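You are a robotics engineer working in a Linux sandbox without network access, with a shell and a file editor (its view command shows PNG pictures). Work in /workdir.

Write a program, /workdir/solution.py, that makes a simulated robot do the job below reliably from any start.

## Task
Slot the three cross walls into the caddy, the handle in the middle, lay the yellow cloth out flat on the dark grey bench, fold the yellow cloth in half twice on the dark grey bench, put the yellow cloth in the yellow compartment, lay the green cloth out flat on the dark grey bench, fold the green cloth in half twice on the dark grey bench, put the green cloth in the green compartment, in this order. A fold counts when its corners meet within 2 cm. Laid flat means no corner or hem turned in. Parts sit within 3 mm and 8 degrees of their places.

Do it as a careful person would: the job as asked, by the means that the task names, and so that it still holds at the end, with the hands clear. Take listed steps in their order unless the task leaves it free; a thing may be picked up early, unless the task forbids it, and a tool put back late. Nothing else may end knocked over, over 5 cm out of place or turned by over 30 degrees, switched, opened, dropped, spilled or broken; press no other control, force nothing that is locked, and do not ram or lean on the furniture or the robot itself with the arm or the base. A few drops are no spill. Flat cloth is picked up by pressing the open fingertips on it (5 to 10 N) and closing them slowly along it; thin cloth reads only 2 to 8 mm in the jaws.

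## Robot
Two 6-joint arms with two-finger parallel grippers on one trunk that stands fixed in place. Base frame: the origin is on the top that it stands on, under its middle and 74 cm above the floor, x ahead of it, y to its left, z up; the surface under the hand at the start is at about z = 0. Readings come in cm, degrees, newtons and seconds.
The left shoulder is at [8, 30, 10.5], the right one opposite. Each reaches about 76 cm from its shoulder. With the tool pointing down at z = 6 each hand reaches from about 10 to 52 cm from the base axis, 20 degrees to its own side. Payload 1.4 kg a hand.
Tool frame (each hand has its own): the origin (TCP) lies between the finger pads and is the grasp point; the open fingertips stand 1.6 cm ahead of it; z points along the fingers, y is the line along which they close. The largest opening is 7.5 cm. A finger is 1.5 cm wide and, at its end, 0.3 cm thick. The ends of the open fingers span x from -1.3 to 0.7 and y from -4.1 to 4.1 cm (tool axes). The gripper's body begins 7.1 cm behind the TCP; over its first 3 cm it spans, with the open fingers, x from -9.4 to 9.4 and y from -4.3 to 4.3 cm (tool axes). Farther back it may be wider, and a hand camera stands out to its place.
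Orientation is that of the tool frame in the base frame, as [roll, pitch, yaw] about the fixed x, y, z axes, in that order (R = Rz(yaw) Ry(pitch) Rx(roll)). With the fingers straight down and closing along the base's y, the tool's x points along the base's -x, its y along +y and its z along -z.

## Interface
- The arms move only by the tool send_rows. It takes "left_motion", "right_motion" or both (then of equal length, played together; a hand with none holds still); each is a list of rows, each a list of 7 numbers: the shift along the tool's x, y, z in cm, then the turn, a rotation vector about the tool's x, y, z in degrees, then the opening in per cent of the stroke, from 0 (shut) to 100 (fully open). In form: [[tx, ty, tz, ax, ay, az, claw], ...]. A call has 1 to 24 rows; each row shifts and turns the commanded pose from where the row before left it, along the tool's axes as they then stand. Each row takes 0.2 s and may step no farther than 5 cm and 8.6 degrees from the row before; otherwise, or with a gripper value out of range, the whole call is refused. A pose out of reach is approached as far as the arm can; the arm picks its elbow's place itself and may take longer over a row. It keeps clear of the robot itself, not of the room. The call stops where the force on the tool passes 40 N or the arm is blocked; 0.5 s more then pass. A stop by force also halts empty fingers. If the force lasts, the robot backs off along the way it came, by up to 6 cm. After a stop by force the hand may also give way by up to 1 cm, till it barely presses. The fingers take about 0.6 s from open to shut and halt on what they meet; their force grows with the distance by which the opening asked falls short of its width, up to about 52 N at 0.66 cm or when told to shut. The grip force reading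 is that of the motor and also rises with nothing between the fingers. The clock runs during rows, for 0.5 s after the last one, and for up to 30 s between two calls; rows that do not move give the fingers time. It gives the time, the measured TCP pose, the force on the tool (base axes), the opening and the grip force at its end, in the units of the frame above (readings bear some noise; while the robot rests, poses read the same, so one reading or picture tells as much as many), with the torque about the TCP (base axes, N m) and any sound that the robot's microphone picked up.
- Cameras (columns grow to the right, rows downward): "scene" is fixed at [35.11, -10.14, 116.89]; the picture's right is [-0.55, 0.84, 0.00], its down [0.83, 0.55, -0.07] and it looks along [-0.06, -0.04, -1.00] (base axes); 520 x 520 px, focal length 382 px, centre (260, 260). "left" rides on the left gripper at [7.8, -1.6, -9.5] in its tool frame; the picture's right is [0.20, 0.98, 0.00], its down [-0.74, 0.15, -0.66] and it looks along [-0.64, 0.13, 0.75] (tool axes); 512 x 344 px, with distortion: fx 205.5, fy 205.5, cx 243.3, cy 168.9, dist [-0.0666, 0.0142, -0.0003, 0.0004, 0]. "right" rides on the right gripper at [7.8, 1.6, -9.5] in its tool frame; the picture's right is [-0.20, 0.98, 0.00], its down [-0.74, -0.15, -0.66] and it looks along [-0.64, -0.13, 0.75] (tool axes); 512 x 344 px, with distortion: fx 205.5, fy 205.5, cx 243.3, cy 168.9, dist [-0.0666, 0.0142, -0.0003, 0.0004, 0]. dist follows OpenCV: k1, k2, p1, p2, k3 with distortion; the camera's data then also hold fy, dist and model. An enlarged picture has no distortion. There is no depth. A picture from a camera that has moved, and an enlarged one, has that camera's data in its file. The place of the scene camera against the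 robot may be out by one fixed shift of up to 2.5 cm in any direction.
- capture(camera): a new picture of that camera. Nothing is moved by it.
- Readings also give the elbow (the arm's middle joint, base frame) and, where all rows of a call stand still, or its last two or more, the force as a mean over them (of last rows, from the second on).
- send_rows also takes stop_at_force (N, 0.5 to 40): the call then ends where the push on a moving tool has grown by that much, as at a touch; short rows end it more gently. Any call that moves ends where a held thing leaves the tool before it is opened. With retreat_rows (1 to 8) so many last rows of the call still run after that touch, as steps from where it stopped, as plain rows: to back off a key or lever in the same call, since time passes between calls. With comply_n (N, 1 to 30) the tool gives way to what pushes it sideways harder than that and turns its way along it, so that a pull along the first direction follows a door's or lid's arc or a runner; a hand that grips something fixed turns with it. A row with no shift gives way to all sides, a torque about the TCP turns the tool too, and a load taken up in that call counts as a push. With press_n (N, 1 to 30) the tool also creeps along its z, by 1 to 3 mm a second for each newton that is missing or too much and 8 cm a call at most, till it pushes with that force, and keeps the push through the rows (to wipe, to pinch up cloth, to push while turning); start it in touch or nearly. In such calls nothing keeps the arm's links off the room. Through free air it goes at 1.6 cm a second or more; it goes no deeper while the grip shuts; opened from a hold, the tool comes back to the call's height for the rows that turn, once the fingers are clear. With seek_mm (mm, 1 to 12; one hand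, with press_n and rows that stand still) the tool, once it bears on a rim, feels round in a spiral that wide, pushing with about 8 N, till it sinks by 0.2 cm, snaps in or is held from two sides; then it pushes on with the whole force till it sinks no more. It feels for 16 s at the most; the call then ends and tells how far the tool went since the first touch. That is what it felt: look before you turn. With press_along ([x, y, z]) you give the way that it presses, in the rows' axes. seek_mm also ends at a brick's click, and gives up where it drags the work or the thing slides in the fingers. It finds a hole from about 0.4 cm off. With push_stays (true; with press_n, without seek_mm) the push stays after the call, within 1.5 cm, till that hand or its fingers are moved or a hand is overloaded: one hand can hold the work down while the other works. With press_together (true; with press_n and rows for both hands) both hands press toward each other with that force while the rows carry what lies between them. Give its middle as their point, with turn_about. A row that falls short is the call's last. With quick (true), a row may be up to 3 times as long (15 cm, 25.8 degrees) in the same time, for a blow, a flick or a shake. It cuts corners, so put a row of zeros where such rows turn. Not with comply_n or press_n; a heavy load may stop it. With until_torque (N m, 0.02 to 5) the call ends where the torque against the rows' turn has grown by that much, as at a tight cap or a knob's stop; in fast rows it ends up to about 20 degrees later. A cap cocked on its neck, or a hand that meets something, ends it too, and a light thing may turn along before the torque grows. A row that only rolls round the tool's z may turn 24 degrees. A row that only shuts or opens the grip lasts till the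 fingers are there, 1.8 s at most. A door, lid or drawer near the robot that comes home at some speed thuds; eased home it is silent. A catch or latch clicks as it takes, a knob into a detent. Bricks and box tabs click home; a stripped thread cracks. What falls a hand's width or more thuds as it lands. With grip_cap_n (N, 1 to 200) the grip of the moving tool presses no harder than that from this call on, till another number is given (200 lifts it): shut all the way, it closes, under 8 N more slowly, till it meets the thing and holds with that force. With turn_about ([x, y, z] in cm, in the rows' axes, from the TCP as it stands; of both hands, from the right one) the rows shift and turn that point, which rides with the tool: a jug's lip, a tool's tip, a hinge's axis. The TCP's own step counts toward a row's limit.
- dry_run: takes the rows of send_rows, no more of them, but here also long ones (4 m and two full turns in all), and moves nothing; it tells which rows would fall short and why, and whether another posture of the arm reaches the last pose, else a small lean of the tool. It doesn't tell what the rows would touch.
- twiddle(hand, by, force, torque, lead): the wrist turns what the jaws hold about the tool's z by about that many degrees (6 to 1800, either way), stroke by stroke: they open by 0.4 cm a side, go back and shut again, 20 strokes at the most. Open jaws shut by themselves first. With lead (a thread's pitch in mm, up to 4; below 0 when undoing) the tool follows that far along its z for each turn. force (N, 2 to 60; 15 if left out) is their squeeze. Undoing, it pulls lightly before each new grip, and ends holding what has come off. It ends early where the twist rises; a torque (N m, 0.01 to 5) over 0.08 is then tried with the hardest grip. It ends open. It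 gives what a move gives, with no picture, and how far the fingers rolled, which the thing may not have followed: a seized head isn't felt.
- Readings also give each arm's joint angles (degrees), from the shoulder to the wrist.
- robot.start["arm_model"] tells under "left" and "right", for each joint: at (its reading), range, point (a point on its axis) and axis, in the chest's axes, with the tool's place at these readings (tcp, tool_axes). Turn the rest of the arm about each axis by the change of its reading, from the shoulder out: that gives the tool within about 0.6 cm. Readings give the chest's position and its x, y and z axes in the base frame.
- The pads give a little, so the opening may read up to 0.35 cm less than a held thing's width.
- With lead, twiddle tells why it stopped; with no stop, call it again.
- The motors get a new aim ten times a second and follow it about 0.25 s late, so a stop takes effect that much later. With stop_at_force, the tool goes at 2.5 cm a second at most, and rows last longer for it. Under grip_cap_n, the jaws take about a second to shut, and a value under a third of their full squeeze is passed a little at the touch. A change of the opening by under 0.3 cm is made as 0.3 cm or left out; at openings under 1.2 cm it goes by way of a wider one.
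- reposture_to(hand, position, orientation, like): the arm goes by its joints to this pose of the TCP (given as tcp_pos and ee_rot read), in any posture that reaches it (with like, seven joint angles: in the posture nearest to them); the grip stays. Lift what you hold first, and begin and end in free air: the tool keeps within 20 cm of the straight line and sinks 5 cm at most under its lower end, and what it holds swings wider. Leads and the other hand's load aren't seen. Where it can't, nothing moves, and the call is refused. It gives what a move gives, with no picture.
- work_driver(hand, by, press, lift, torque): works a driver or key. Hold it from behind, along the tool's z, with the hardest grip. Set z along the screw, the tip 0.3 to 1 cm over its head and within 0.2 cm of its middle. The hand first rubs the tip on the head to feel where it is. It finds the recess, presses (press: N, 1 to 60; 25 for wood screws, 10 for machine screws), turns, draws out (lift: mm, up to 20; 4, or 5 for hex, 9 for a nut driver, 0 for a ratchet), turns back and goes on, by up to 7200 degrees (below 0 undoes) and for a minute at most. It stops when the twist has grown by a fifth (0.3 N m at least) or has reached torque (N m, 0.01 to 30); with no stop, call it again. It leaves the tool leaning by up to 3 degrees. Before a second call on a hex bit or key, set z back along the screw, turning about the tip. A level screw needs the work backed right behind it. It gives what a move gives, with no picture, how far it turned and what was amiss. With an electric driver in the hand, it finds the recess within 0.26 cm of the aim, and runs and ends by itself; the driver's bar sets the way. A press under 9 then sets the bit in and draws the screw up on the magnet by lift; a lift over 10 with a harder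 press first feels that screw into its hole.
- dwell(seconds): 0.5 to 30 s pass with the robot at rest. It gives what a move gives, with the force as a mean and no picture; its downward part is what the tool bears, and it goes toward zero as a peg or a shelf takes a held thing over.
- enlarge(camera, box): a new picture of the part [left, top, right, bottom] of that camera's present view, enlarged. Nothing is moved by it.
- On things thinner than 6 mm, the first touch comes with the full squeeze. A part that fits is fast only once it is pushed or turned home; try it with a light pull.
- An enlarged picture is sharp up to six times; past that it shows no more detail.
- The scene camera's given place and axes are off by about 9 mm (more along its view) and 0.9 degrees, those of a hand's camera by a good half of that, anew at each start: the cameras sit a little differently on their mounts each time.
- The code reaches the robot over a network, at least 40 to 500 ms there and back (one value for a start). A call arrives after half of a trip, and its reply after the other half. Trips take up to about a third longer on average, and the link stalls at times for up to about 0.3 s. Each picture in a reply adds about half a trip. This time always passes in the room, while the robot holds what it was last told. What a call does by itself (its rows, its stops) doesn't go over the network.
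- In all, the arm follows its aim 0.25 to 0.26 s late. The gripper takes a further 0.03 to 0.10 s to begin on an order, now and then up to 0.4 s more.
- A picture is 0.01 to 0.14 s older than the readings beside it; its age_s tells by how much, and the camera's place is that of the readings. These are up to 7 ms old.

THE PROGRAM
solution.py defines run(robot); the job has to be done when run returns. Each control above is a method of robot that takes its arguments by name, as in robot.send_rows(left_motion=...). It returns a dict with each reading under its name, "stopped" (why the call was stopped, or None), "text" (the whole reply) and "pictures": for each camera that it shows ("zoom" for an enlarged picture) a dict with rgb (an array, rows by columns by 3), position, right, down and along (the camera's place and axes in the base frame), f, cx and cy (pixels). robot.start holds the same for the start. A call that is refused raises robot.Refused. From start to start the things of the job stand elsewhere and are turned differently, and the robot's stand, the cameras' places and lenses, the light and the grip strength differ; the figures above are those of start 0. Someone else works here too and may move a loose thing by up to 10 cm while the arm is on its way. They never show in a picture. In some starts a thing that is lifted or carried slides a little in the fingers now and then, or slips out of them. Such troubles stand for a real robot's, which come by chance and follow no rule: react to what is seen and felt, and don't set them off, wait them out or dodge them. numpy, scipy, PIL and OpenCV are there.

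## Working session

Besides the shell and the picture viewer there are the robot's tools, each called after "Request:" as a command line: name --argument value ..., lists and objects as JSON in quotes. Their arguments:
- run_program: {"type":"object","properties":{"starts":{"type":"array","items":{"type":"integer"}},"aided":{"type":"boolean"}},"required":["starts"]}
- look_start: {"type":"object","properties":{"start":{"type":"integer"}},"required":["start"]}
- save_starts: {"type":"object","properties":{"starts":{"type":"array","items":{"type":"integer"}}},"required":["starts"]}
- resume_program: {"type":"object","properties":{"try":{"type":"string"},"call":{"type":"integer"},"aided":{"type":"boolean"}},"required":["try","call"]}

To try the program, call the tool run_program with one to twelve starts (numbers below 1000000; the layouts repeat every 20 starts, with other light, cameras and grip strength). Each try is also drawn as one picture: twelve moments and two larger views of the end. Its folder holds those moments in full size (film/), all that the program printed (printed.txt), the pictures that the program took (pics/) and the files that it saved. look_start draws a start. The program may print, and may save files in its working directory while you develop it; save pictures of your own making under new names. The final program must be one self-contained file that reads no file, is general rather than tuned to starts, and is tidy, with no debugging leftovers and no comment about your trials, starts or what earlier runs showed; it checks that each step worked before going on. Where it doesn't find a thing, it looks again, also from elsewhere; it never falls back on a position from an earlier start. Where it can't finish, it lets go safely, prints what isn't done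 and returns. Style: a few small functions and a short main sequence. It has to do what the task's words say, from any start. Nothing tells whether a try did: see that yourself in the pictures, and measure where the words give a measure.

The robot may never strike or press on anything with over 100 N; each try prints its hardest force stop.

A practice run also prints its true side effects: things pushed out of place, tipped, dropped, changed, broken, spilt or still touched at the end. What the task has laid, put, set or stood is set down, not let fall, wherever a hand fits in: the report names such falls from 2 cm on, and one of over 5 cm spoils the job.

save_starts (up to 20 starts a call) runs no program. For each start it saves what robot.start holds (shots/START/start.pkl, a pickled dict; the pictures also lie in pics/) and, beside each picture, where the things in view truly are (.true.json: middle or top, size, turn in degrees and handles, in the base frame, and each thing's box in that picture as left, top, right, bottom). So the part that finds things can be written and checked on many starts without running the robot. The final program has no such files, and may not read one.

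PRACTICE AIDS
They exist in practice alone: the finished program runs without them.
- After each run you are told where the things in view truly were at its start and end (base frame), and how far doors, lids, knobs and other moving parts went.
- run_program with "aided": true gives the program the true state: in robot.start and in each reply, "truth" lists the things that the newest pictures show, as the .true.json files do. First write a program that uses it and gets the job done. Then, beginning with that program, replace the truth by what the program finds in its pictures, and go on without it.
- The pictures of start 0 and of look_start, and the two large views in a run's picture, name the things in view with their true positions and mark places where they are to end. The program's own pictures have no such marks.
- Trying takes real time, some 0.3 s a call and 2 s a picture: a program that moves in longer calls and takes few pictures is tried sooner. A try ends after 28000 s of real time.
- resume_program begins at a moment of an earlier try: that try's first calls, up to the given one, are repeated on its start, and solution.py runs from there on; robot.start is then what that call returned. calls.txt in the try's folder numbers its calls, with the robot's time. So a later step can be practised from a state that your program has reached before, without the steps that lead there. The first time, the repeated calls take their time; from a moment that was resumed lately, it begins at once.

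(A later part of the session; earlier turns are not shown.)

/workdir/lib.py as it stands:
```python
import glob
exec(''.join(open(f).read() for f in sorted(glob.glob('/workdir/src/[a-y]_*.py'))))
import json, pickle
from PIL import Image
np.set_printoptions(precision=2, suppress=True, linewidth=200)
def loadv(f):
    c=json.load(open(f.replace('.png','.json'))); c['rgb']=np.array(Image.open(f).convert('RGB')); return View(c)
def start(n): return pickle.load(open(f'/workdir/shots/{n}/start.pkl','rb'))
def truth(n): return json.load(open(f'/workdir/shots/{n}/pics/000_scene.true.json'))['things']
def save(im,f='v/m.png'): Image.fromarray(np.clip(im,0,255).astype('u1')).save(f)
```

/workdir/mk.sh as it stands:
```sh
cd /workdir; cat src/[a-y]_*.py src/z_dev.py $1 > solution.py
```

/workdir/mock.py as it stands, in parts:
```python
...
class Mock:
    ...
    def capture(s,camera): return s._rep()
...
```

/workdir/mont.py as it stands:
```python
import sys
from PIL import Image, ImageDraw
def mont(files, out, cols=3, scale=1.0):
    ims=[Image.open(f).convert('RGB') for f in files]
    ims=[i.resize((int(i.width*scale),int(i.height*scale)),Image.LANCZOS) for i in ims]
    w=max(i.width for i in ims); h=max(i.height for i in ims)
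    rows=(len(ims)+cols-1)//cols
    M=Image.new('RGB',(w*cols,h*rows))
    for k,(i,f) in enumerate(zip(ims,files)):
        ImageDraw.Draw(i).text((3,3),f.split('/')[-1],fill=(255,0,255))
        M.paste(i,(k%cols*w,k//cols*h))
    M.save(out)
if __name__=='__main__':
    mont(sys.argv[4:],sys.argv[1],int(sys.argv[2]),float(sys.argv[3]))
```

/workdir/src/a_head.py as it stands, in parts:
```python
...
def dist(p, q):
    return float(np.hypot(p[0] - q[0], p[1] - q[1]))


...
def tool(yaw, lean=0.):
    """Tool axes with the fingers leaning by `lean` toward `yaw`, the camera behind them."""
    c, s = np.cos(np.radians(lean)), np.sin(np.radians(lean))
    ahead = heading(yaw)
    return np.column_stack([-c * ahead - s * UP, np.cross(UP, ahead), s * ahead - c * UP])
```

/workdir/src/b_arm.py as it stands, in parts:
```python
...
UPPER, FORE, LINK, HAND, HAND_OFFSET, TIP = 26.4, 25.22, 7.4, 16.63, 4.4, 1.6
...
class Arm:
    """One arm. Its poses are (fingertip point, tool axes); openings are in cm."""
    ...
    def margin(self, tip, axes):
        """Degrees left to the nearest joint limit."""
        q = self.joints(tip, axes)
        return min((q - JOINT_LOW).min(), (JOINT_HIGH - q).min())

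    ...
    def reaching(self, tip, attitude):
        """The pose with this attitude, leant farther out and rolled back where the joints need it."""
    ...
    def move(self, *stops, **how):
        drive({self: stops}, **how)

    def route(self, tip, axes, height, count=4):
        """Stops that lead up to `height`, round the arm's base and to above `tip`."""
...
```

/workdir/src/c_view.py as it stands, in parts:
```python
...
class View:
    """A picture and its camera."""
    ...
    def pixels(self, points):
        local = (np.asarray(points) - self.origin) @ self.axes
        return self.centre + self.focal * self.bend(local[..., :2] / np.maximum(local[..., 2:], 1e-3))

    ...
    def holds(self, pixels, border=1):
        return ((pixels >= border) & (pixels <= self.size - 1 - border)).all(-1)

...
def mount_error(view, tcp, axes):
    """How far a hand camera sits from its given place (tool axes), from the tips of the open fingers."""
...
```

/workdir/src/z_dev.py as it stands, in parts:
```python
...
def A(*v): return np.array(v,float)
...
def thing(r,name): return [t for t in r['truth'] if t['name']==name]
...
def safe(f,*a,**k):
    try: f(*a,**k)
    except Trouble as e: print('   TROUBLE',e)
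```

Request:
run_program --starts '[0,1,2,3,4,5,6,7,8,9,10,11]' --aided true

```text
start 0: the program ran to its end; ended at 52 s after 50 calls; force stops 0; side effects: none; picture: runs/012_start0/film.png
truly, at the start (base frame, cm): end wall middle [27.3, -18.4, 2.3], turned 165.0 degrees; handle wall middle [28.1, -15.3, 3.6], turned 165.0 degrees; end wall middle [28.9, -12.2, 2.3], turned 165.0 degrees; yellow cloth middle [43.2, -65.6, 0.0], its own corners [[59.5, -76.8, -2.7], [54.6, -49.3, 0.1], [26.7, -54.8, 0.1], [32.8, -82.3, 0.3]], 100% lying open; dark grey bench top [18.5, -29.0, 0.0], turned 90.0 degrees; yellow compartment top [40.4, 5.5, 0.5], turned 90.0 degrees; green cloth middle [15.8, -65.2, 0.1], its own corners [[25.3, -83.5, 0.1], [33.9, -56.8, 0.1], [7.1, -47.6, 0.1], [-1.6, -74.4, 0.1]], 100% lying open; green compartment top [21.6, 5.5, 0.5], turned 90.0 degrees; wall rest middle [28.1, -15.3, 0.8], turned 75.0 degrees; cloth caddy middle [31.0, 5.5, 2.0], turned 90.0 degrees
truly, at the end (base frame, cm): end wall middle [27.3, -18.4, 2.3], turned 165.0 degrees; handle wall middle [28.1, -15.3, 3.6], turned 165.0 degrees; end wall middle [28.9, -12.2, 2.3], turned 165.0 degrees; yellow cloth middle [43.2, -65.6, 0.0], its own corners [[59.5, -76.8, -2.6], [54.6, -49.3, 0.1], [26.7, -54.8, 0.1], [32.8, -82.3, 0.3]], 100% lying open; dark grey bench top [18.5, -29.0, 0.0], turned 90.0 degrees; yellow compartment top [40.4, 5.5, 0.5], turned 90.0 degrees; green cloth middle [14.3, -65.9, 0.1], its own corners [[23.4, -84.3, 0.1], [32.4, -57.6, 0.1], [5.5, -48.5, 0.1], [-2.6, -75.2, 0.1]], 100% lying open; green compartment top [21.6, 5.5, 0.5], turned 90.0 degrees; cloth caddy middle [31.0, 5.5, 2.0], turned 90.0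 degrees; apron carton middle [-8.0, -118.0, 7.0], turned 86.0 degrees

start 1: the program ran to its end; ended at 105 s after 82 calls; force stops 0; side effects: none; picture: runs/012_start1/film.png
truly, at the start (base frame, cm): end wall middle [19.2, -18.5, 2.3], turned 155.0 degrees; handle wall middle [20.5, -15.6, 3.6], turned 155.0 degrees; end wall middle [21.9, -12.7, 2.3], turned 155.0 degrees; yellow cloth middle [38.9, -61.6, 0.0], its own corners [[54.2, -75.4, 0.1], [52.8, -47.3, 0.1], [24.5, -48.3, 0.1], [25.8, -76.4, 0.1]], 100% lying open; dark grey bench top [18.5, -29.0, 0.0], turned 90.0 degrees; yellow compartment top [40.4, 5.5, 0.5], turned 90.0 degrees; green cloth middle [13.1, -65.6, 0.1], its own corners [[29.8, -77.7, 0.1], [25.4, -49.9, 0.2], [-2.7, -53.9, 0.1], [1.7, -81.7, 0.1]], 100% lying open; green compartment top [21.6, 5.5, 0.5], turned 90.0 degrees; wall rest middle [20.5, -15.6, 0.8], turned 65.0 degrees; cloth caddy middle [31.0, 5.5, 2.0], turned 90.0 degrees
truly, at the end (base frame, cm): end wall middle [19.2, -18.5, 2.3], turned 155.0 degrees; handle wall middle [20.5, -15.6, 3.6], turned 155.0 degrees; end wall middle [21.9, -12.7, 2.3], turned 155.0 degrees; yellow cloth middle [39.2, -59.7, 0.1], its own corners [[53.8, -74.1, 0.1], [53.2, -46.2, 0.1], [25.9, -46.4, 1.3], [25.4, -73.2, 0.3]], 100% lying open; dark grey bench top [18.5, -29.0, 0.0], turned 90.0 degrees; yellow compartment top [40.4, 5.5, 0.5], turned 90.0 degrees; green cloth middle [8.9, -66.1, 0.1], its own corners [[25.3, -78.3, 0.1], [21.0, -50.4, 0.1], [-6.3, -55.6, 0.1], [-1.8, -77.5, 0.4]], 98% lying open; green compartment top [21.6, 5.5, 0.5], turned 90.0 degrees; cloth caddy middle [31.0, 5.5, 2.0], turned 90.0 degrees; wall rest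 middle [20.5, -15.6, 0.8], turned 65.0 degrees

start 2: the program ran to its end; ended at 118 s after 99 calls; force stops 0; side effects: none; picture: runs/012_start2/film.png
truly, at the start (base frame, cm): end wall middle [29.9, -26.4, 2.3], turned 157.0 degrees; handle wall middle [31.1, -23.4, 3.6], turned 157.0 degrees; end wall middle [32.3, -20.5, 2.3], turned 157.0 degrees; yellow cloth middle [36.7, -59.3, 0.1], its own corners [[49.9, -75.1, 0.1], [52.5, -47.1, 0.1], [24.3, -44.0, 0.1], [21.7, -72.0, 0.3]], 100% lying open; dark grey bench top [13.5, -29.0, 0.0], turned 90.0 degrees; yellow compartment top [35.4, 5.5, 0.5], turned 90.0 degrees; green cloth middle [6.9, -61.0, 0.0], its own corners [[19.7, -77.2, 0.1], [23.0, -49.2, 0.1], [-5.1, -45.4, 0.1], [-8.4, -73.4, 0.1]], 100% lying open; green compartment top [16.6, 5.5, 0.5], turned 90.0 degrees; wall rest middle [31.1, -23.4, 0.8], turned 67.0 degrees; cloth caddy middle [26.0, 5.5, 2.0], turned 90.0 degrees
truly, at the end (base frame, cm): end wall middle [29.9, -26.4, 2.3], turned 157.0 degrees; handle wall middle [31.1, -23.4, 3.6], turned 157.0 degrees; end wall middle [32.3, -20.5, 2.3], turned 157.0 degrees; yellow cloth middle [34.5, -59.1, 0.2], its own corners [[46.9, -75.4, 0.1], [49.9, -47.5, 0.1], [22.4, -44.1, 1.5], [21.2, -71.1, 0.6]], 97% lying open; dark grey bench top [13.5, -29.0, 0.0], turned 90.0 degrees; yellow compartment top [35.4, 5.5, 0.5], turned 90.0 degrees; green cloth middle [4.9, -61.5, 0.1], its own corners [[18.6, -75.6, 0.5], [19.5, -48.2, 0.1], [-8.3, -48.4, 0.1], [-8.4, -75.4, 0.1]], 100% lying open; green compartment top [16.6, 5.5, 0.5], turned 90.0 degrees; cloth caddy middle [26.0, 5.5, 2.0], turned 90.0 degrees

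start 3: the program crashed; ended at 1 s after 2 calls; force stops 0; side effects: none; picture: runs/012_start3/film.png
truly, at the start (base frame, cm): end wall middle [26.5, -19.2, 2.3], turned 162.0 degrees; handle wall middle [27.4, -16.2, 3.6], turned 162.0 degrees; end wall middle [28.4, -13.1, 2.3], turned 162.0 degrees; yellow cloth middle [43.9, -64.1, 0.0], its own corners [[55.8, -81.0, 0.1], [58.3, -53.3, -3.7], [32.8, -47.8, 0.1], [27.9, -75.6, 0.1]], 100% lying open; yellow compartment top [40.4, 5.5, 0.5], turned 90.0 degrees; green cloth middle [14.5, -67.4, 0.0], its own corners [[28.9, -82.1, 0.1], [29.3, -54.0, 0.1], [0.9, -53.2, 0.1], [0.6, -81.3, 0.1]], 100% lying open; green compartment top [21.6, 5.5, 0.5], turned 90.0 degrees; wall rest middle [27.4, -16.2, 0.8], turned 72.0 degrees; cloth caddy middle [31.0, 5.5, 2.0], turned 90.0 degrees
truly, at the end (base frame, cm): end wall middle [26.5, -19.2, 2.3], turned 162.0 degrees; handle wall middle [27.4, -16.2, 3.6], turned 162.0 degrees; end wall middle [28.4, -13.1, 2.3], turned 162.0 degrees; yellow cloth middle [43.9, -64.1, 0.0], its own corners [[55.8, -81.0, 0.1], [58.3, -53.3, -3.7], [32.8, -47.8, 0.1], [27.9, -75.6, 0.1]], 100% lying open; yellow compartment top [40.4, 5.5, 0.5], turned 90.0 degrees; green cloth middle [14.5, -67.4, 0.0], its own corners [[28.9, -82.1, 0.1], [29.3, -54.0, 0.1], [0.9, -53.2, 0.1], [0.6, -81.3, 0.1]], 100% lying open; green compartment top [21.6, 5.5, 0.5], turned 90.0 degrees; wall rest middle [27.4, -16.2, 0.8], turned 72.0 degrees; cloth caddy middle [31.0, 5.5, 2.0], turned 90.0 degrees
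Traceback (most recent call last):
  File "solution.py", line 415, in run
    edge=thing(a.reply,'dark grey bench')[0]['top'][0]+36.5
         ~~~~~~~~~~~~~~~~~~~~~~~~~~~~~~~~^^^
IndexError: list index out of range

start 4: the program crashed; ended at 1 s after 2 calls; force stops 0; side effects: none; picture: runs/012_start4/film.png
truly, at the start (base frame, cm): end wall middle [25.0, -26.5, 2.3], turned -143.0 degrees; handle wall middle [23.1, -24.0, 3.6], turned -143.0 degrees; end wall middle [21.2, -21.4, 2.3], turned -143.0 degrees; yellow cloth middle [36.0, -59.9, 0.1], its own corners [[51.4, -73.6, 0.1], [49.8, -45.5, 0.1], [21.4, -46.7, 0.1], [23.1, -74.8, 0.3]], 100% lying open; yellow compartment top [35.4, 5.5, 0.5], turned 90.0 degrees; green cloth middle [8.8, -65.7, 0.1], its own corners [[23.9, -79.7, 0.1], [22.9, -51.7, 0.2], [-5.5, -52.2, 0.1], [-4.4, -80.3, 0.1]], 100% lying open; green compartment top [16.6, 5.5, 0.5], turned 90.0 degrees; wall rest middle [23.1, -24.0, 0.8], turned 127.0 degrees; cloth caddy middle [26.0, 5.5, 2.0], turned 90.0 degrees
truly, at the end (base frame, cm): end wall middle [25.0, -26.5, 2.3], turned -143.0 degrees; handle wall middle [23.1, -24.0, 3.6], turned -143.0 degrees; end wall middle [21.2, -21.4, 2.3], turned -143.0 degrees; yellow cloth middle [36.0, -59.9, 0.1], its own corners [[51.4, -73.6, 0.1], [49.8, -45.5, 0.1], [21.4, -46.7, 0.1], [23.1, -74.8, 0.3]], 100% lying open; yellow compartment top [35.4, 5.5, 0.5], turned 90.0 degrees; green cloth middle [8.8, -65.7, 0.1], its own corners [[23.9, -79.7, 0.1], [22.9, -51.7, 0.2], [-5.5, -52.2, 0.1], [-4.4, -80.3, 0.1]], 100% lying open; green compartment top [16.6, 5.5, 0.5], turned 90.0 degrees; wall rest middle [23.1, -24.0, 0.8], turned 127.0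 degrees; cloth caddy middle [26.0, 5.5, 2.0], turned 90.0 degrees
Traceback (most recent call last):
  File "solution.py", line 415, in run
    edge=thing(a.reply,'dark grey bench')[0]['top'][0]+36.5
         ~~~~~~~~~~~~~~~~~~~~~~~~~~~~~~~~^^^
IndexError: list index out of range

start 5: the program ran to its end; ended at 116 s after 87 calls; force stops 0; side effects: none; picture: runs/012_start5/film.png
truly, at the start (base frame, cm): end wall middle [32.7, -21.4, 2.3], turned -143.0 degrees; handle wall middle [30.7, -18.9, 3.6], turned -143.0 degrees; end wall middle [28.8, -16.3, 2.3], turned -143.0 degrees; yellow cloth middle [34.2, -58.8, 0.0], its own corners [[49.8, -72.3, 0.1], [47.8, -44.3, 0.1], [19.5, -45.8, 0.1], [21.5, -73.8, 0.1]], 100% lying open; dark grey bench top [13.5, -29.0, 0.0], turned 90.0 degrees; yellow compartment top [35.4, 5.5, 0.5], turned 90.0 degrees; green cloth middle [7.6, -63.2, 0.1], its own corners [[24.2, -75.3, 0.1], [19.9, -47.5, 0.2], [-8.2, -51.5, 0.1], [-3.8, -79.3, 0.1]], 100% lying open; green compartment top [16.6, 5.5, 0.5], turned 90.0 degrees; wall rest middle [30.7, -18.9, 0.8], turned 127.0 degrees; cloth caddy middle [26.0, 5.5, 2.0], turned 90.0 degrees
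truly, at the end (base frame, cm): end wall middle [32.7, -21.4, 2.3], turned -143.0 degrees; handle wall middle [30.7, -18.9, 3.6], turned -143.0 degrees; end wall middle [28.8, -16.3, 2.3], turned -143.0 degrees; yellow cloth middle [34.6, -57.9, 0.1], its own corners [[50.4, -71.1, 0.1], [47.7, -43.2, 0.1], [19.9, -45.9, 0.1], [22.0, -72.9, 0.3]], 100% lying open; dark grey bench top [13.5, -29.0, 0.0], turned 90.0 degrees; yellow compartment top [35.4, 5.5, 0.5], turned 90.0 degrees; green cloth middle [3.4, -64.2, 0.1], its own corners [[20.8, -75.0, 0.1], [14.2, -47.6, 0.1], [-12.8, -54.3, 0.1], [-6.9, -78.5, 0.3]], 100% lying open; green compartment top [16.6, 5.5, 0.5], turned 90.0 degrees; cloth caddy middle [26.0, 5.5, 2.0], turned 90.0 degrees; wall rest middle [30.7, -18.9, 0.8], turned 127.0 degrees

start 6: the program ran to its end; ended at 69 s after 59 calls; force stops 0; side effects: none; picture: runs/012_start6/film.png
truly, at the start (base frame, cm): end wall middle [26.0, -22.8, 2.3], turned 165.0 degrees; handle wall middle [26.8, -19.7, 3.6], turned 165.0 degrees; end wall middle [27.6, -16.6, 2.3], turned 165.0 degrees; yellow cloth middle [35.5, -66.4, 0.0], its own corners [[47.2, -83.4, 0.1], [52.4, -55.7, 0.1], [24.5, -50.1, 0.1], [19.4, -77.7, 0.1]], 100% lying open; dark grey bench top [13.5, -29.0, 0.0], turned 90.0 degrees; yellow compartment top [35.4, 5.5, 0.5], turned 90.0 degrees; green cloth middle [9.3, -65.5, 0.1], its own corners [[21.0, -82.5, 0.1], [26.2, -54.8, 0.1], [-1.6, -49.2, 0.1], [-6.8, -76.8, 0.1]], 100% lying open; green compartment top [16.6, 5.5, 0.5], turned 90.0 degrees; wall rest middle [26.8, -19.7, 0.8], turned 75.0 degrees; cloth caddy middle [26.0, 5.5, 2.0], turned 90.0 degrees
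truly, at the end (base frame, cm): end wall middle [26.0, -22.8, 2.3], turned 165.0 degrees; handle wall middle [26.8, -19.7, 3.6], turned 165.0 degrees; end wall middle [27.6, -16.6, 2.3], turned 165.0 degrees; yellow cloth middle [35.5, -65.7, 0.0], its own corners [[46.5, -83.1, 0.1], [52.7, -55.7, 0.1], [25.3, -49.1, 0.1], [19.1, -76.3, 0.1]], 100% lying open; dark grey bench top [13.5, -29.0, 0.0], turned 90.0 degrees; yellow compartment top [35.4, 5.5, 0.5], turned 90.0 degrees; green cloth middle [10.5, -62.9, 0.1], its own corners [[22.1, -79.9, 0.1], [26.5, -52.9, 0.8], [0.0, -46.8, 0.1], [-5.7, -73.7, 0.1]], 100% lying open; green compartment top [16.6, 5.5, 0.5], turned 90.0 degrees; cloth caddy middle [26.0, 5.5, 2.0], turned 90.0 degrees; wall rest middle [26.8, -19.7, 0.8], turned 75.0 degrees

start 7: the program ran to its end; ended at 81 s after 61 calls; force stops 0; side effects: none; picture: runs/012_start7/film.png
truly, at the start (base frame, cm): end wall middle [27.3, -17.7, 2.3], turned -145.0 degrees; handle wall middle [25.5, -15.1, 3.6], turned -145.0 degrees; end wall middle [23.7, -12.5, 2.3], turned -145.0 degrees; yellow cloth middle [35.9, -66.9, 0.1], its own corners [[48.9, -82.9, 0.1], [51.8, -54.9, 0.1], [23.7, -51.5, 0.1], [20.8, -79.5, 0.3]], 100% lying open; dark grey bench top [13.5, -29.0, 0.0], turned 90.0 degrees; yellow compartment top [35.4, 5.5, 0.5], turned 90.0 degrees; green cloth middle [10.4, -60.7, 0.1], its own corners [[24.0, -76.2, 0.1], [25.9, -48.1, 0.1], [-2.4, -45.8, 0.1], [-4.2, -73.8, 0.1]], 100% lying open; green compartment top [16.6, 5.5, 0.5], turned 90.0 degrees; wall rest middle [25.5, -15.1, 0.8], turned 125.0 degrees; cloth caddy middle [26.0, 5.5, 2.0], turned 90.0 degrees
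truly, at the end (base frame, cm): end wall middle [27.3, -17.7, 2.3], turned -145.0 degrees; handle wall middle [25.5, -15.1, 3.6], turned -145.0 degrees; end wall middle [23.7, -12.5, 2.3], turned -145.0 degrees; yellow cloth middle [34.8, -68.1, 0.1], its own corners [[46.6, -84.6, 0.1], [50.8, -56.8, 0.1], [22.7, -52.9, 0.1], [22.6, -76.7, 0.1]], 98% lying open; dark grey bench top [13.5, -29.0, 0.0], turned 90.0 degrees; yellow compartment top [35.4, 5.5, 0.5], turned 90.0 degrees; green cloth middle [11.9, -59.4, 0.1], its own corners [[24.9, -74.6, 1.7], [27.1, -48.2, 0.1], [-0.6, -44.4, 0.1], [-2.5, -72.1, 0.1]], 100% lying open; green compartment top [16.6, 5.5, 0.5], turned 90.0 degrees; cloth caddy middle [26.0, 5.5, 2.0], turned 90.0 degrees

start 8: the program ran to its end; ended at 82 s after 65 calls; force stops 0; side effects: none; picture: runs/012_start8/film.png
truly, at the start (base frame, cm): end wall middle [22.8, -17.9, 2.3], turned -157.0 degrees; handle wall middle [21.5, -15.0, 3.6], turned -157.0 degrees; end wall middle [20.3, -12.0, 2.3], turned -157.0 degrees; yellow cloth middle [38.1, -58.9, 0.0], its own corners [[50.6, -75.3, 0.1], [53.5, -47.5, -2.2], [26.4, -43.1, 0.1], [22.6, -71.0, 0.1]], 100% lying open; dark grey bench top [13.5, -29.0, 0.0], turned 90.0 degrees; yellow compartment top [35.4, 5.5, 0.5], turned 90.0 degrees; green cloth middle [11.3, -68.4, 0.1], its own corners [[24.4, -84.3, 0.1], [27.2, -56.3, 0.1], [-1.0, -53.1, 0.1], [-3.7, -81.1, 0.1]], 100% lying open; green compartment top [16.6, 5.5, 0.5], turned 90.0 degrees; wall rest middle [21.5, -15.0, 0.8], turned 113.0 degrees; cloth caddy middle [26.0, 5.5, 2.0], turned 90.0 degrees
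truly, at the end (base frame, cm): end wall middle [22.8, -17.9, 2.3], turned -157.0 degrees; handle wall middle [21.5, -15.0, 3.6], turned -157.0 degrees; end wall middle [20.3, -12.0, 2.3], turned -157.0 degrees; yellow cloth middle [37.5, -56.7, 0.1], its own corners [[49.5, -73.4, 0.1], [53.5, -45.6, -1.1], [26.1, -41.9, 0.1], [22.3, -67.6, 1.1]], 100% lying open; dark grey bench top [13.5, -29.0, 0.0], turned 90.0 degrees; yellow compartment top [35.4, 5.5, 0.5], turned 90.0 degrees; green cloth middle [8.7, -69.1, 0.1], its own corners [[20.8, -85.6, 0.1], [24.9, -58.0, 0.2], [-2.8, -54.2, 0.1], [-5.3, -80.8, 0.1]], 100% lying open; green compartment top [16.6, 5.5, 0.5], turned 90.0 degrees; cloth caddy middle [26.0, 5.5, 2.0], turned 90.0 degrees; wall rest middle [21.5, -15.0, 0.8], turned 113.0 degrees

start 9: the program ran to its end; ended at 108 s after 78 calls; force stops 0; side effects: none; picture: runs/012_start9/film.png
truly, at the start (base frame, cm): end wall middle [23.6, -17.8, 2.3], turned -176.0 degrees; handle wall middle [23.4, -14.6, 3.6], turned -176.0 degrees; end wall middle [23.2, -11.4, 2.3], turned -176.0 degrees; yellow cloth middle [38.0, -60.6, 0.0], its own corners [[48.3, -78.5, 0.1], [53.4, -51.4, -3.7], [28.5, -43.4, 0.1], [21.0, -70.5, 0.1]], 100% lying open; dark grey bench top [13.5, -29.0, 0.0], turned 90.0 degrees; yellow compartment top [35.4, 5.5, 0.5], turned 90.0 degrees; green cloth middle [13.1, -61.0, 0.1], its own corners [[27.7, -75.6, 0.1], [27.8, -47.5, 0.2], [-0.6, -46.9, 0.1], [-0.7, -75.0, 0.1]], 100% lying open; green compartment top [16.6, 5.5, 0.5], turned 90.0 degrees; wall rest middle [23.4, -14.6, 0.8], turned 94.0 degrees; cloth caddy middle [26.0, 5.5, 2.0], turned 90.0 degrees
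truly, at the end (base frame, cm): end wall middle [23.6, -17.8, 2.3], turned -176.0 degrees; handle wall middle [23.4, -14.6, 3.6], turned -176.0 degrees; end wall middle [23.2, -11.4, 2.3], turned -176.0 degrees; yellow cloth middle [37.9, -59.5, 0.0], its own corners [[47.5, -77.8, 0.1], [53.3, -51.0, -4.0], [29.0, -42.2, 0.1], [20.8, -68.9, 0.1]], 100% lying open; dark grey bench top [13.5, -29.0, 0.0], turned 90.0 degrees; yellow compartment top [35.4, 5.5, 0.5], turned 90.0 degrees; green cloth middle [10.9, -60.2, 0.1], its own corners [[24.2, -75.7, 0.1], [26.2, -47.7, 0.1], [-1.3, -45.8, 0.1], [-3.7, -72.7, 0.1]], 100% lying open; green compartment top [16.6, 5.5, 0.5], turned 90.0 degrees; cloth caddy middle [26.0, 5.5, 2.0], turned 90.0 degrees; wall rest middle [23.4, -14.6, 0.8], turned 94.0 degrees

start 10: the program ran to its end; ended at 28 s after 27 calls; force stops 0; side effects: none; picture: runs/012_start10/film.png
truly, at the start (base frame, cm): end wall middle [29.4, -23.1, 2.3], turned 174.0 degrees; handle wall middle [29.7, -19.9, 3.6], turned 174.0 degrees; end wall middle [30.1, -16.8, 2.3], turned 174.0 degrees; yellow cloth middle [39.0, -66.0, 0.0], its own corners [[52.2, -81.9, 0.1], [53.2, -54.0, -3.0], [26.7, -50.7, 0.1], [24.0, -78.7, 0.3]], 100% lying open; dark grey bench top [13.5, -29.0, 0.0], turned 90.0 degrees; yellow compartment top [35.4, 5.5, 0.5], turned 90.0 degrees; green cloth middle [12.1, -60.5, 0.1], its own corners [[24.0, -77.3, 0.2], [28.8, -49.6, 0.1], [1.0, -44.3, 0.1], [-3.8, -72.0, 0.1]], 100% lying open; green compartment top [16.6, 5.5, 0.5], turned 90.0 degrees; wall rest middle [29.7, -19.9, 0.8], turned 84.0 degrees; cloth caddy middle [26.0, 5.5, 2.0], turned 90.0 degrees
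truly, at the end (base frame, cm): end wall middle [29.4, -23.1, 2.3], turned 174.0 degrees; handle wall middle [29.7, -19.9, 3.6], turned 174.0 degrees; end wall middle [30.1, -16.8, 2.3], turned 174.0 degrees; yellow cloth middle [39.0, -66.0, 0.0], its own corners [[52.2, -81.9, 0.1], [53.2, -54.0, -3.0], [26.7, -50.7, 0.1], [24.0, -78.7, 0.3]], 100% lying open; dark grey bench top [13.5, -29.0, 0.0], turned 90.0 degrees; yellow compartment top [35.4, 5.5, 0.5], turned 90.0 degrees; green cloth middle [12.1, -60.4, 0.1], its own corners [[24.0, -77.3, 0.2], [28.8, -49.6, 0.1], [1.0, -44.3, 0.1], [-3.5, -71.8, 0.1]], 100% lying open; green compartment top [16.6, 5.5, 0.5], turned 90.0 degrees; cloth caddy middle [26.0, 5.5, 2.0], turned 90.0 degrees

start 11: the program ran to its end; ended at 71 s after 61 calls; force stops 0; side effects: none; picture: runs/012_start11/film.png
truly, at the start (base frame, cm): end wall middle [31.4, -20.7, 2.3], turned 176.0 degrees; handle wall middle [31.6, -17.5, 3.6], turned 176.0 degrees; end wall middle [31.8, -14.3, 2.3], turned 176.0 degrees; yellow cloth middle [44.3, -66.8, 0.0], its own corners [[59.3, -79.3, -3.2], [57.0, -51.4, 0.1], [28.8, -54.8, 0.1], [32.7, -82.7, 0.1]], 100% lying open; dark grey bench top [18.5, -29.0, 0.0], turned 90.0 degrees; yellow compartment top [40.4, 5.5, 0.5], turned 90.0 degrees; green cloth middle [16.2, -71.2, 0.1], its own corners [[34.1, -81.5, 0.3], [26.8, -54.3, 0.1], [-0.8, -61.3, 0.1], [6.6, -88.4, 0.1]], 100% lying open; green compartment top [21.6, 5.5, 0.5], turned 90.0 degrees; wall rest middle [31.6, -17.5, 0.8], turned 86.0 degrees; cloth caddy middle [31.0, 5.5, 2.0], turned 90.0 degrees
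truly, at the end (base frame, cm): end wall middle [31.4, -20.7, 2.3], turned 176.0 degrees; handle wall middle [31.6, -17.5, 3.6], turned 176.0 degrees; end wall middle [31.8, -14.3, 2.3], turned 176.0 degrees; yellow cloth middle [44.3, -66.8, 0.0], its own corners [[59.3, -79.3, -3.2], [57.0, -51.4, 0.1], [28.8, -54.8, 0.1], [32.7, -82.6, 0.3]], 100% lying open; dark grey bench top [18.5, -29.0, 0.0], turned 90.0 degrees; yellow compartment top [40.4, 5.5, 0.5], turned 90.0 degrees; green cloth middle [17.5, -68.2, 0.1], its own corners [[34.9, -78.2, 0.1], [26.6, -52.5, 0.2], [2.2, -57.7, 0.1], [7.2, -84.8, 0.1]], 99% lying open; green compartment top [21.6, 5.5, 0.5], turned 90.0 degrees; cloth caddy middle [31.0, 5.5, 2.0], turned 90.0 degrees; wall rest middle [31.6, -17.5, 0.8], turned 86.0 degrees
```

```bash
cd /workdir; grep -h . runs/012_*/log.txt | sed 's/TRIAL //' | sort -k2,3
```

```text
   TROUBLE a move was cut short: stopped in row 4 (right hand): the held thing left the tool; the commanded pose is now the measured one
   TROUBLE a move was cut short: stopped in row 4 (right hand): the held thing left the tool; the commanded pose is now the measured one
   TROUBLE a move was cut short: stopped in row 4 (right hand): the held thing left the tool; the commanded pose is now the measured one
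g cross w0=4.0 ins=0.5 b=2.0 depth=1.3 gs=1.0 lev=1 lean=0 r=25 zc=0.34 F=13.1 Ms=[0.14, 0.11] dc=2.3 drift=-0.70 w=0.18 wl=0.17 top=6.7 cz=4.6 held=1 after=2.6 moved=1.0,0.8 ts=6.6 t=26.5
g cross w0=4.0 ins=1.1 b=1.0 depth=1.3 gs=0.35 lev=0 lean=0 r=43 zc=0.60 F=11.7 Ms=[-0.13] dc=2.1 drift=-0.23 w=0.0 wl=0.0 top=1.0 cz=0.1 held=0 after=1.0 moved=-1.2,0.1 ts=4.3 t=70.8
y cross w0=4.0 ins=0.5 b=1.0 depth=1.3 gs=0.35 lev=0 lean=0 r=48 zc=-0.61 F=9.4 Ms=[0.22] dc=0.7 drift=0.11 w=0.0 wl=0.0 top=0.5 cz=0.1 held=0 after=0.5 moved=-0.9,0.1 ts=4.4 t=76.8
y cross w0=4.0 ins=1.1 b=1.0 depth=1.3 gs=0.35 lev=0 lean=0 r=31 zc=-0.08 F=12.2 Ms=[0.19] dc=0.8 drift=-0.39 w=0.35 wl=0.14 top=6.9 cz=6.9 held=1 after=1.3 moved=-0.9,1.3 ts=9.0 t=104.7
y cross w0=5.5 ins=1.1 b=1.0 depth=0.6 gs=1.0 lev=0 lean=0 r=28 zc=-0.08 F=9.0 Ms=[-0.19] dc=0.5 drift=0.13 w=0.2 wl=0.2 top=7.9 cz=7.9 held=1 after=2.6 moved=-0.5,2.2 ts=7.3 t=97.0
g diag w0=3.0 ins=0.5 b=2.0 depth=0.6 gs=0.35 lev=0 lean=0 r=33 zc=-0.07 F=7.3 Ms=[0.05] dc=0.3 drift=0.15 w=0.12 wl=0.12 top=6.8 cz=4.9 held=1 after=1.2 moved=-0.5,0.1 ts=2.8 t=20.2
g diag w0=3.0 ins=0.5 b=2.0 depth=1.3 gs=0.35 lev=1 lean=0 r=27 zc=0.37 F=13.4 Ms=[-0.08] dc=2.0 drift=0.57 w=0.0 wl=0.0 top=0.6 cz=0.1 held=0 after=0.6 moved=0.1,0.1 ts=2.6 t=26.6
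g diag w0=4.0 ins=1.1 b=1.0 depth=0.6 gs=0.35 lev=1 lean=0 r=24 zc=0.65 F=5.7 Ms=[-0.17, 0.16, 0.05] dc=2.4 drift=0.02 w=0.15 wl=0.15 top=7.5 cz=5.3 held=1 after=3.1 moved=0.2,0.1 ts=4.3 t=50.4
g diag w0=4.0 ins=1.1 b=2.0 depth=0.6 gs=0.35 lev=1 lean=0 r=47 zc=0.29 F=4.4 Ms=[0.04, -0.01, -0.02, 0.08, 0.01] dc=5.1 drift=0.13 w=0.0 wl=0.0 top=0.2 cz=0.1 held=0 after=0.7 moved=-1.3,0.1 ts=2.9 t=50.5
g diag w0=4.0 ins=1.1 b=2.0 depth=1.3 gs=0.35 lev=1 lean=0 r=27 zc=0.58 F=8.8 Ms=[0.2, 0.2, 0.04] dc=1.2 drift=-0.00 w=0.0 wl=0.0 top=1.3 cz=0.1 held=0 after=1.3 moved=-0.9,0.1 ts=4.4 t=28.5
y diag w0=4.0 ins=1.1 b=2.0 depth=1.3 gs=1.0 lev=0 lean=0 r=37 zc=-0.26 F=12.0 Ms=[0.29] dc=6.3 drift=0.15 w=0.09 wl=0.03 top=0.5 cz=0.1 held=0 after=0.5 moved=0.0,0.1 ts=6.6 t=70.6
g diag w0=5.5 ins=1.1 b=1.0 depth=1.3 gs=1.0 lev=0 lean=0 r=31 zc=0.32 F=11.9 Ms=[0.32] dc=0.4 drift=-0.46 w=0.0 wl=0.0 top=1.1 cz=0.1 held=0 after=1.1 moved=0.4,0.1 ts=7.3 t=46.1
g diag w0=5.5 ins=1.1 b=2.0 depth=1.3 gs=1.0 lev=0 lean=0 r=26 zc=0.07 F=12.7 Ms=[0.24] dc=1.2 drift=0.41 w=0.12 wl=0.03 top=1.2 cz=0.1 held=0 after=1.2 moved=-0.7,0.1 ts=16.9 t=36.9
y diag w0=5.5 ins=0.5 b=1.0 depth=0.6 gs=1.0 lev=0 lean=15 r=51 zc=0.35 F=2.4 Ms=[0.11] dc=1.8 drift=0.02 w=0.17 wl=0.17 top=7.1 cz=5.0 held=1 after=1.7 moved=3.2,0.1 ts=3.3 t=80.5
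y diag w0=5.5 ins=0.5 b=2.0 depth=1.3 gs=0.35 lev=0 lean=0 r=46 zc=-0.07 F=7.2 Ms=[-0.17] dc=5.2 drift=0.17 w=0.0 wl=0.0 top=1.5 cz=1.2 held=0 after=1.5 moved=-1.4,0.6 ts=4.3 t=118.0
g edge w0=3.0 ins=0.5 b=2.0 depth=0.6 gs=1.0 lev=1 lean=0 r=20 zc=0.37 F=6.8 Ms=[0.12, 0.06, 0.04] dc=0.8 drift=0.00 w=0.0 wl=0.0 top=0.3 cz=0.1 held=0 after=0.3 moved=-0.2,0.1 ts=1.9 t=25.7
g edge w0=3.0 ins=1.1 b=1.0 depth=0.6 gs=0.35 lev=0 lean=10 r=49 zc=-0.21 F=4.7 Ms=[0.08] dc=0.3 drift=0.04 w=0.0 wl=0.0 top=0.2 cz=0.1 held=0 after=0.3 moved=-0.6,0.1 ts=3.0 t=23.9
g edge w0=3.0 ins=1.1 b=1.0 depth=0.6 gs=0.35 lev=1 lean=0 r=43 zc=0.22 F=5.2 Ms=[0.06, 0.0] dc=0.9 drift=-0.31 w=0.0 wl=0.0 top=2.4 cz=0.1 held=0 after=1.2 moved=-0.9,0.1 ts=2.9 t=80.7
y edge w0=3.0 ins=1.1 b=2.0 depth=0.6 gs=1.0 lev=0 lean=0 r=29 zc=-0.13 F=7.5 Ms=[0.07] dc=0.4 drift=0.17 w=0.04 wl=0.0 top=0.4 cz=0.1 held=0 after=0.4 moved=-0.8,0.1 ts=6.5 t=107.5
g edge w0=4.0 ins=0.5 b=2.0 depth=1.3 gs=0.35 lev=0 lean=0 r=43 zc=0.56 F=9.5 Ms=[-0.07] dc=3.2 drift=-0.99 w=0.0 wl=0.0 top=0.4 cz=0.1 held=0 after=0.4 moved=0.4,0.1 ts=3.0 t=26.9
g edge w0=4.0 ins=1.1 b=1.0 depth=0.6 gs=1.0 lev=0 lean=5 r=46 zc=-0.18 F=5.4 Ms=[0.09] dc=2.0 drift=0.02 w=0.0 wl=0.0 top=2.6 cz=0.1 held=0 after=2.6 moved=0.0,0.1 ts=2.2 t=45.2
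g edge w0=4.0 ins=1.1 b=2.0 depth=0.6 gs=1.0 lev=0 lean=0 r=41 zc=0.64 F=5.7 Ms=[0.12] dc=1.6 drift=-0.06 w=0.0 wl=0.0 top=1.1 cz=0.1 held=0 after=1.1 moved=0.3,0.1 ts=2.2 t=57.4
y edge w0=4.0 ins=0.5 b=1.0 depth=1.3 gs=1.0 lev=0 lean=0 r=24 zc=-0.00 F=13.7 Ms=[0.16] dc=1.0 drift=0.46 w=0.18 wl=0.0 top=0.3 cz=0.1 held=0 after=0.3 moved=0.3,0.1 ts=6.7 t=115.7
y edge w0=4.0 ins=1.1 b=1.0 depth=0.6 gs=0.35 lev=1 lean=5 r=47 zc=-0.49 F=0.1 Ms=[-0.14, 0.0] dc=2.0 drift=-0.06 w=0.0 wl=0.0 top=0.4 cz=0.1 held=0 after=0.3 moved=-0.7,0.1 ts=2.7 t=90.9
g edge w0=5.5 ins=0.5 b=1.0 depth=0.6 gs=0.35 lev=1 lean=0 r=49 zc=0.39 F=6.2 Ms=[-0.08, -0.04, -0.01] dc=3.0 drift=-0.14 w=0.17 wl=0.17 top=6.7 cz=3.7 held=1 after=1.4 moved=-0.9,0.3 ts=10.5 t=64.8
g edge w0=5.5 ins=0.5 b=1.0 depth=0.6 gs=1.0 lev=1 lean=0 r=27 zc=0.31 F=4.7 Ms=[0.24, -0.21, -0.15, 0.1, 0.07] dc=2.4 drift=0.08 w=0.2 wl=0.2 top=7.4 cz=4.0 held=1 after=1.5 moved=-1.2,0.1 ts=7.5 t=32.9
g edge w0=5.5 ins=0.5 b=2.0 depth=1.3 gs=1.0 lev=1 lean=0 r=22 zc=0.48 F=15.5 Ms=[-0.1] dc=0.5 drift=0.24 w=0.56 wl=0.2 top=7.7 cz=4.4 held=1 after=2.5 moved=-1.1,0.1 ts=12.2 t=56.8
g edge w0=5.5 ins=0.5 b=2.0 depth=1.3 gs=1.0 lev=1 lean=0 r=47 zc=0.21 F=6.0 Ms=[0.35, 0.08, 0.03, -0.13, -0.1] dc=0.1 drift=-0.02 w=0.2 wl=0.2 top=7.5 cz=5.7 held=1 after=2.1 moved=1.1,0.4 ts=3.2 t=50.3
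g edge w0=5.5 ins=1.1 b=1.0 depth=1.3 gs=0.35 lev=1 lean=10 r=52 zc=0.31 F=3.4 Ms=[0.22, 0.03, -0.06, -0.03] dc=2.1 drift=-0.01 w=0.16 wl=0.16 top=7.0 cz=3.8 held=1 after=1.2 moved=-1.1,0.1 ts=5.7 t=54.7
g edge w0=5.5 ins=1.1 b=2.0 depth=1.3 gs=0.35 lev=1 lean=5 r=47 zc=0.11 F=3.2 Ms=[-0.15, 0.17, 0.09, -0.07, -0.06] dc=1.6 drift=-0.03 w=0.2 wl=0.2 top=6.7 cz=3.5 held=1 after=1.5 moved=0.1,1.0 ts=5.9 t=27.4
y edge w0=5.5 ins=0.5 b=2.0 depth=1.3 gs=0.35 lev=1 lean=0 r=28 zc=-0.08 F=11.7 Ms=[0.21, -0.18, -0.05] dc=1.0 drift=0.02 w=0.2 wl=0.2 top=7.4 cz=4.5 held=1 after=1.4 moved=-1.1,0.1 ts=4.2 t=81.5
y edge w0=5.5 ins=1.1 b=1.0 depth=0.6 gs=0.35 lev=1 lean=0 r=31 zc=-0.04 F=6.4 Ms=[0.06] dc=1.3 drift=0.33 w=0.11 wl=0.11 top=0.2 cz=0.1 held=0 after=0.2 moved=-0.4,0.1 ts=4.4 t=68.9
```

```bash
cd /workdir; for s in 0 1 2 5 6 7 8 9 10 11; do echo $s $(grep -o 'TRIAL . [a-z]* w0=[0-9.]*\|dc=[0-9.]*\|held=.' runs/012_start$s/log.txt | sed 's/TRIAL//' | tr '\n' ' '); done; ls runs/012_start6/pics | grep png | tr '\n' ' '; python3 mont.py v/m.png 5 0.62 $(ls runs/012_start6/pics/*{right,zoom}.png | sort | tail -n +2 | head -15)
```

```text
0 g edge w0=3.0 dc=0.8 held=0 g diag w0=4.0 dc=5.1 held=0
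1 g diag w0=4.0 dc=1.2 held=0 g edge w0=5.5 dc=0.1 held=1 y cross w0=4.0 dc=0.7 held=0 y cross w0=4.0 dc=0.8 held=1
2 g edge w0=5.5 dc=1.6 held=1 g diag w0=4.0 dc=2.4 held=1 g cross w0=4.0 dc=2.1 held=0 y cross w0=5.5 dc=0.5 held=1 y diag w0=5.5 dc=5.2 held=0
5 g edge w0=5.5 dc=2.4 held=1 g edge w0=5.5 dc=3.0 held=1 y edge w0=4.0 dc=2.0 held=0 y edge w0=4.0 dc=1.0 held=0
6 g cross w0=4.0 dc=2.3 held=1 g edge w0=4.0 dc=2.0 held=0 y edge w0=5.5 dc=1.3 held=0
7 g diag w0=5.5 dc=1.2 held=0 g edge w0=4.0 dc=1.6 held=0 y diag w0=5.5 dc=1.8 held=1
8 g diag w0=3.0 dc=2.0 held=0 g edge w0=5.5 dc=2.1 held=1 y edge w0=5.5 dc=1.0 held=1
9 g edge w0=3.0 dc=0.3 held=0 g edge w0=5.5 dc=0.5 held=1 g edge w0=3.0 dc=0.9 held=0 y edge w0=3.0 dc=0.4 held=0
10 g edge w0=4.0 dc=3.2 held=0
11 g diag w0=3.0 dc=0.3 held=1 g diag w0=5.5 dc=0.4 held=0 y diag w0=4.0 dc=6.3 held=0
000_left.png 000_right.png 000_scene.png 002_scene.png 003_scene.png 004_scene.png 008_right.png 016_right.png 019_zoom.png 021_right.png 025_right.png 026_scene.png 030_right.png 037_right.png 039_zoom.png 041_right.png 045_right.png 046_scene.png 047_scene.png 048_scene.png 053_right.png 060_right.png 063_zoom.png 065_right.png 069_right.png 070_scene.png 
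```

View /workdir/v/m.png

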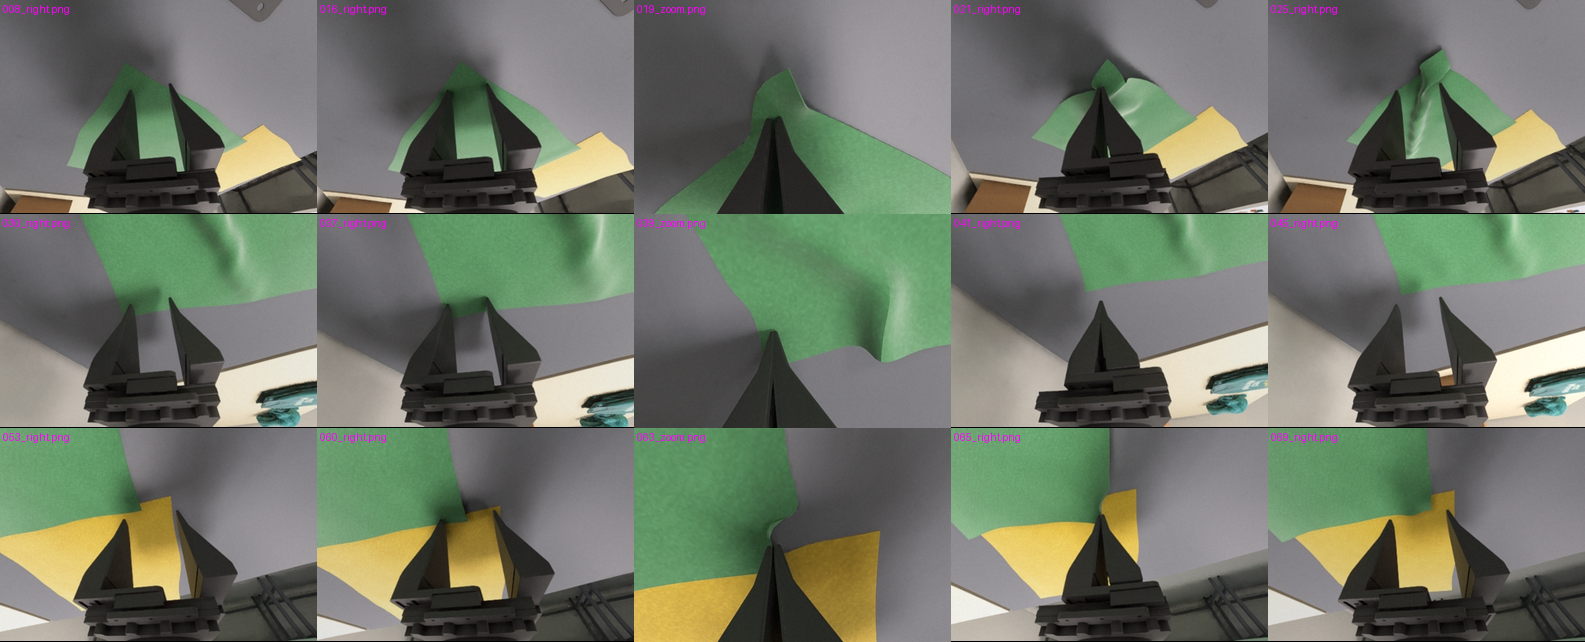

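```bash
cd /workdir; cat > t3.py <<'E'
from lib import *
import sys
# PnP on cloth outline from first hover picture of each start
def mask_of(view,colour):
    r,g,b=cv2.GaussianBlur(view.rgb,(0,0),.8).astype(np.float32).transpose(2,0,1)
    if colour=='yellow': return (((np.minimum(r,g)-b)/(np.maximum(r,g)+20)>.2)&(r>.9*g)).astype(np.float32)
    return ((g-np.maximum(r,b))/(g+20)>.09).astype(np.float32)
ims=[]
for n in (0,1,2,5,6,7,8,9,10,11):
    fs=sorted(glob.glob(f'runs/012_start{n}/pics/*_right.png'))
    s=start(n); v0=View(s['pictures']['right'])
    fix=mount_error(v0,np.array(s['right_tcp_pos']),Rotation.from_euler('xyz',s['right_ee_rot'],degrees=True).as_matrix())
    v=loadv(fs[1]); Rc=v0.axes.T@Rotation.from_euler('xyz',s['right_ee_rot'],degrees=True).as_matrix()
    v.origin+=v.axes@Rc@fix
    im=v.rgb.copy()
    for t in truth(n):
        if 'own_corners' in t:
            C=np.array(t['own_corners'])
            P=np.concatenate([np.linspace(C[i],C[(i+1)%4],30) for i in range(4)])
            P[:,2]=.3
            for u in v.pixels(P):
                if abs(u).max()<1000: cv2.circle(im,(int(u[0]),int(u[1])),1,(255,0,0),-1)
    ims.append(im)
save(cv2.resize(np.vstack([np.hstack(ims[:5]),np.hstack(ims[5:])]),None,fx=.62,fy=.62,interpolation=cv2.INTER_AREA))
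E
python3 t3.py
```

```text
(no output)
```

View /workdir/v/m.png

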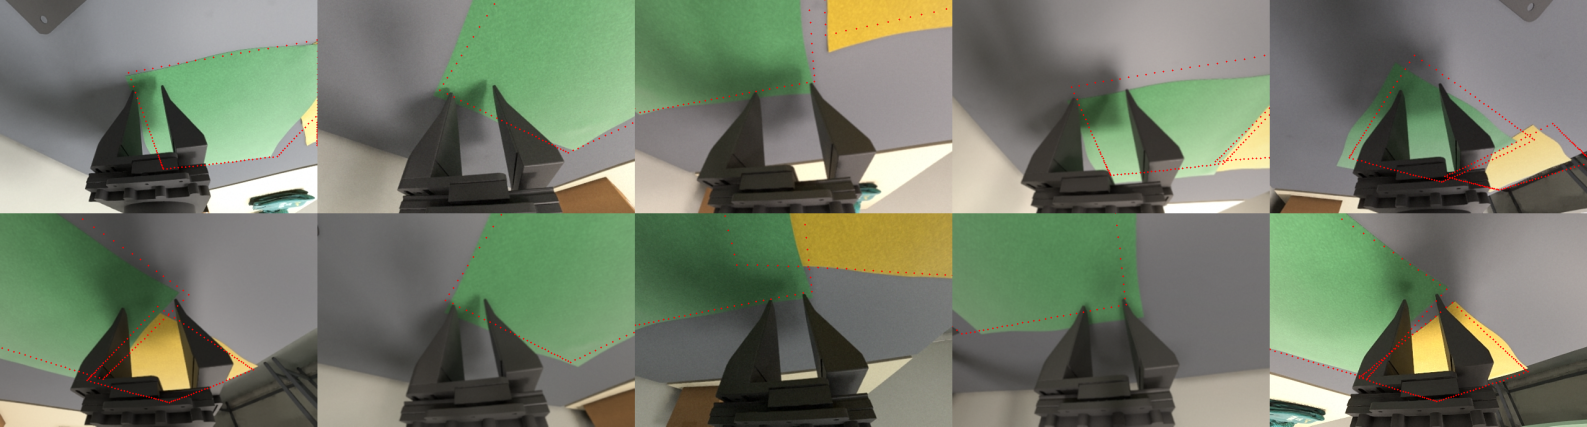

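```bash
cd /workdir; cat > e8.py <<'E'
def run(robot):
    arms=[Arm(robot,'right'),Arm(robot,'left')]
    cad=A(*thing(robot.start,'cloth caddy')[0]['centre'])
    rng=np.random.default_rng(1); data=[]
    G=np.array([cad+A(x,y,-1) for x in np.linspace(-20,20,9) for y in np.linspace(-9,9,5)])
    for a in arms:
        s=robot.start; v=View(s['pictures'][a.name]); R0=Rotation.from_euler('xyz',s[a.name+'_ee_rot'],degrees=True).as_matrix()
        off=(v.origin-s[a.name+'_tcp_pos'])@R0; Rc=R0.T@v.axes; sg=np.sign(a.base[1]); n=0
        while n<16:
            tip=A(rng.uniform(15,52),sg*rng.uniform(-6,35),rng.uniform(11,26))
            if dist(tip,a.base)<20 or dist(tip,A(0,0))<24: continue
            try: tip,R=a.reaching(tip,(rng.uniform(-15,30),rng.uniform(-25,25),rng.uniform(-105,105)))
            except Trouble: continue
            if a.margin(tip,R)<3 or -R[2,2]<.7: continue
            v.origin=tip-TIP*R[:,2]+R@off; v.axes=R@Rc; u=v.pixels(G)
            ok=v.holds(u)&~((u[:,1]>150)&(abs(u[:,0]-250)<130))
            if ok.mean()<.7: continue
            n+=1
            safe(a.move,*a.route(tip,R,12,2))
            r=robot.capture(camera=a.name)
            data.append((a.name,r['pictures'][a.name],{k:r[k] for k in r if k.startswith(a.name)},a.lead.copy()))
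        a.move(*a.route(A(35,sg*40,14),tool(0,5),14))
    pickle.dump(data,open('cal.pkl','wb'))
E
bash mk.sh e8.py; python3 mock.py 2; cat log.txt; rm -f log.txt cal.pkl
```

```text
cat: log.txt: No such file or directory
```

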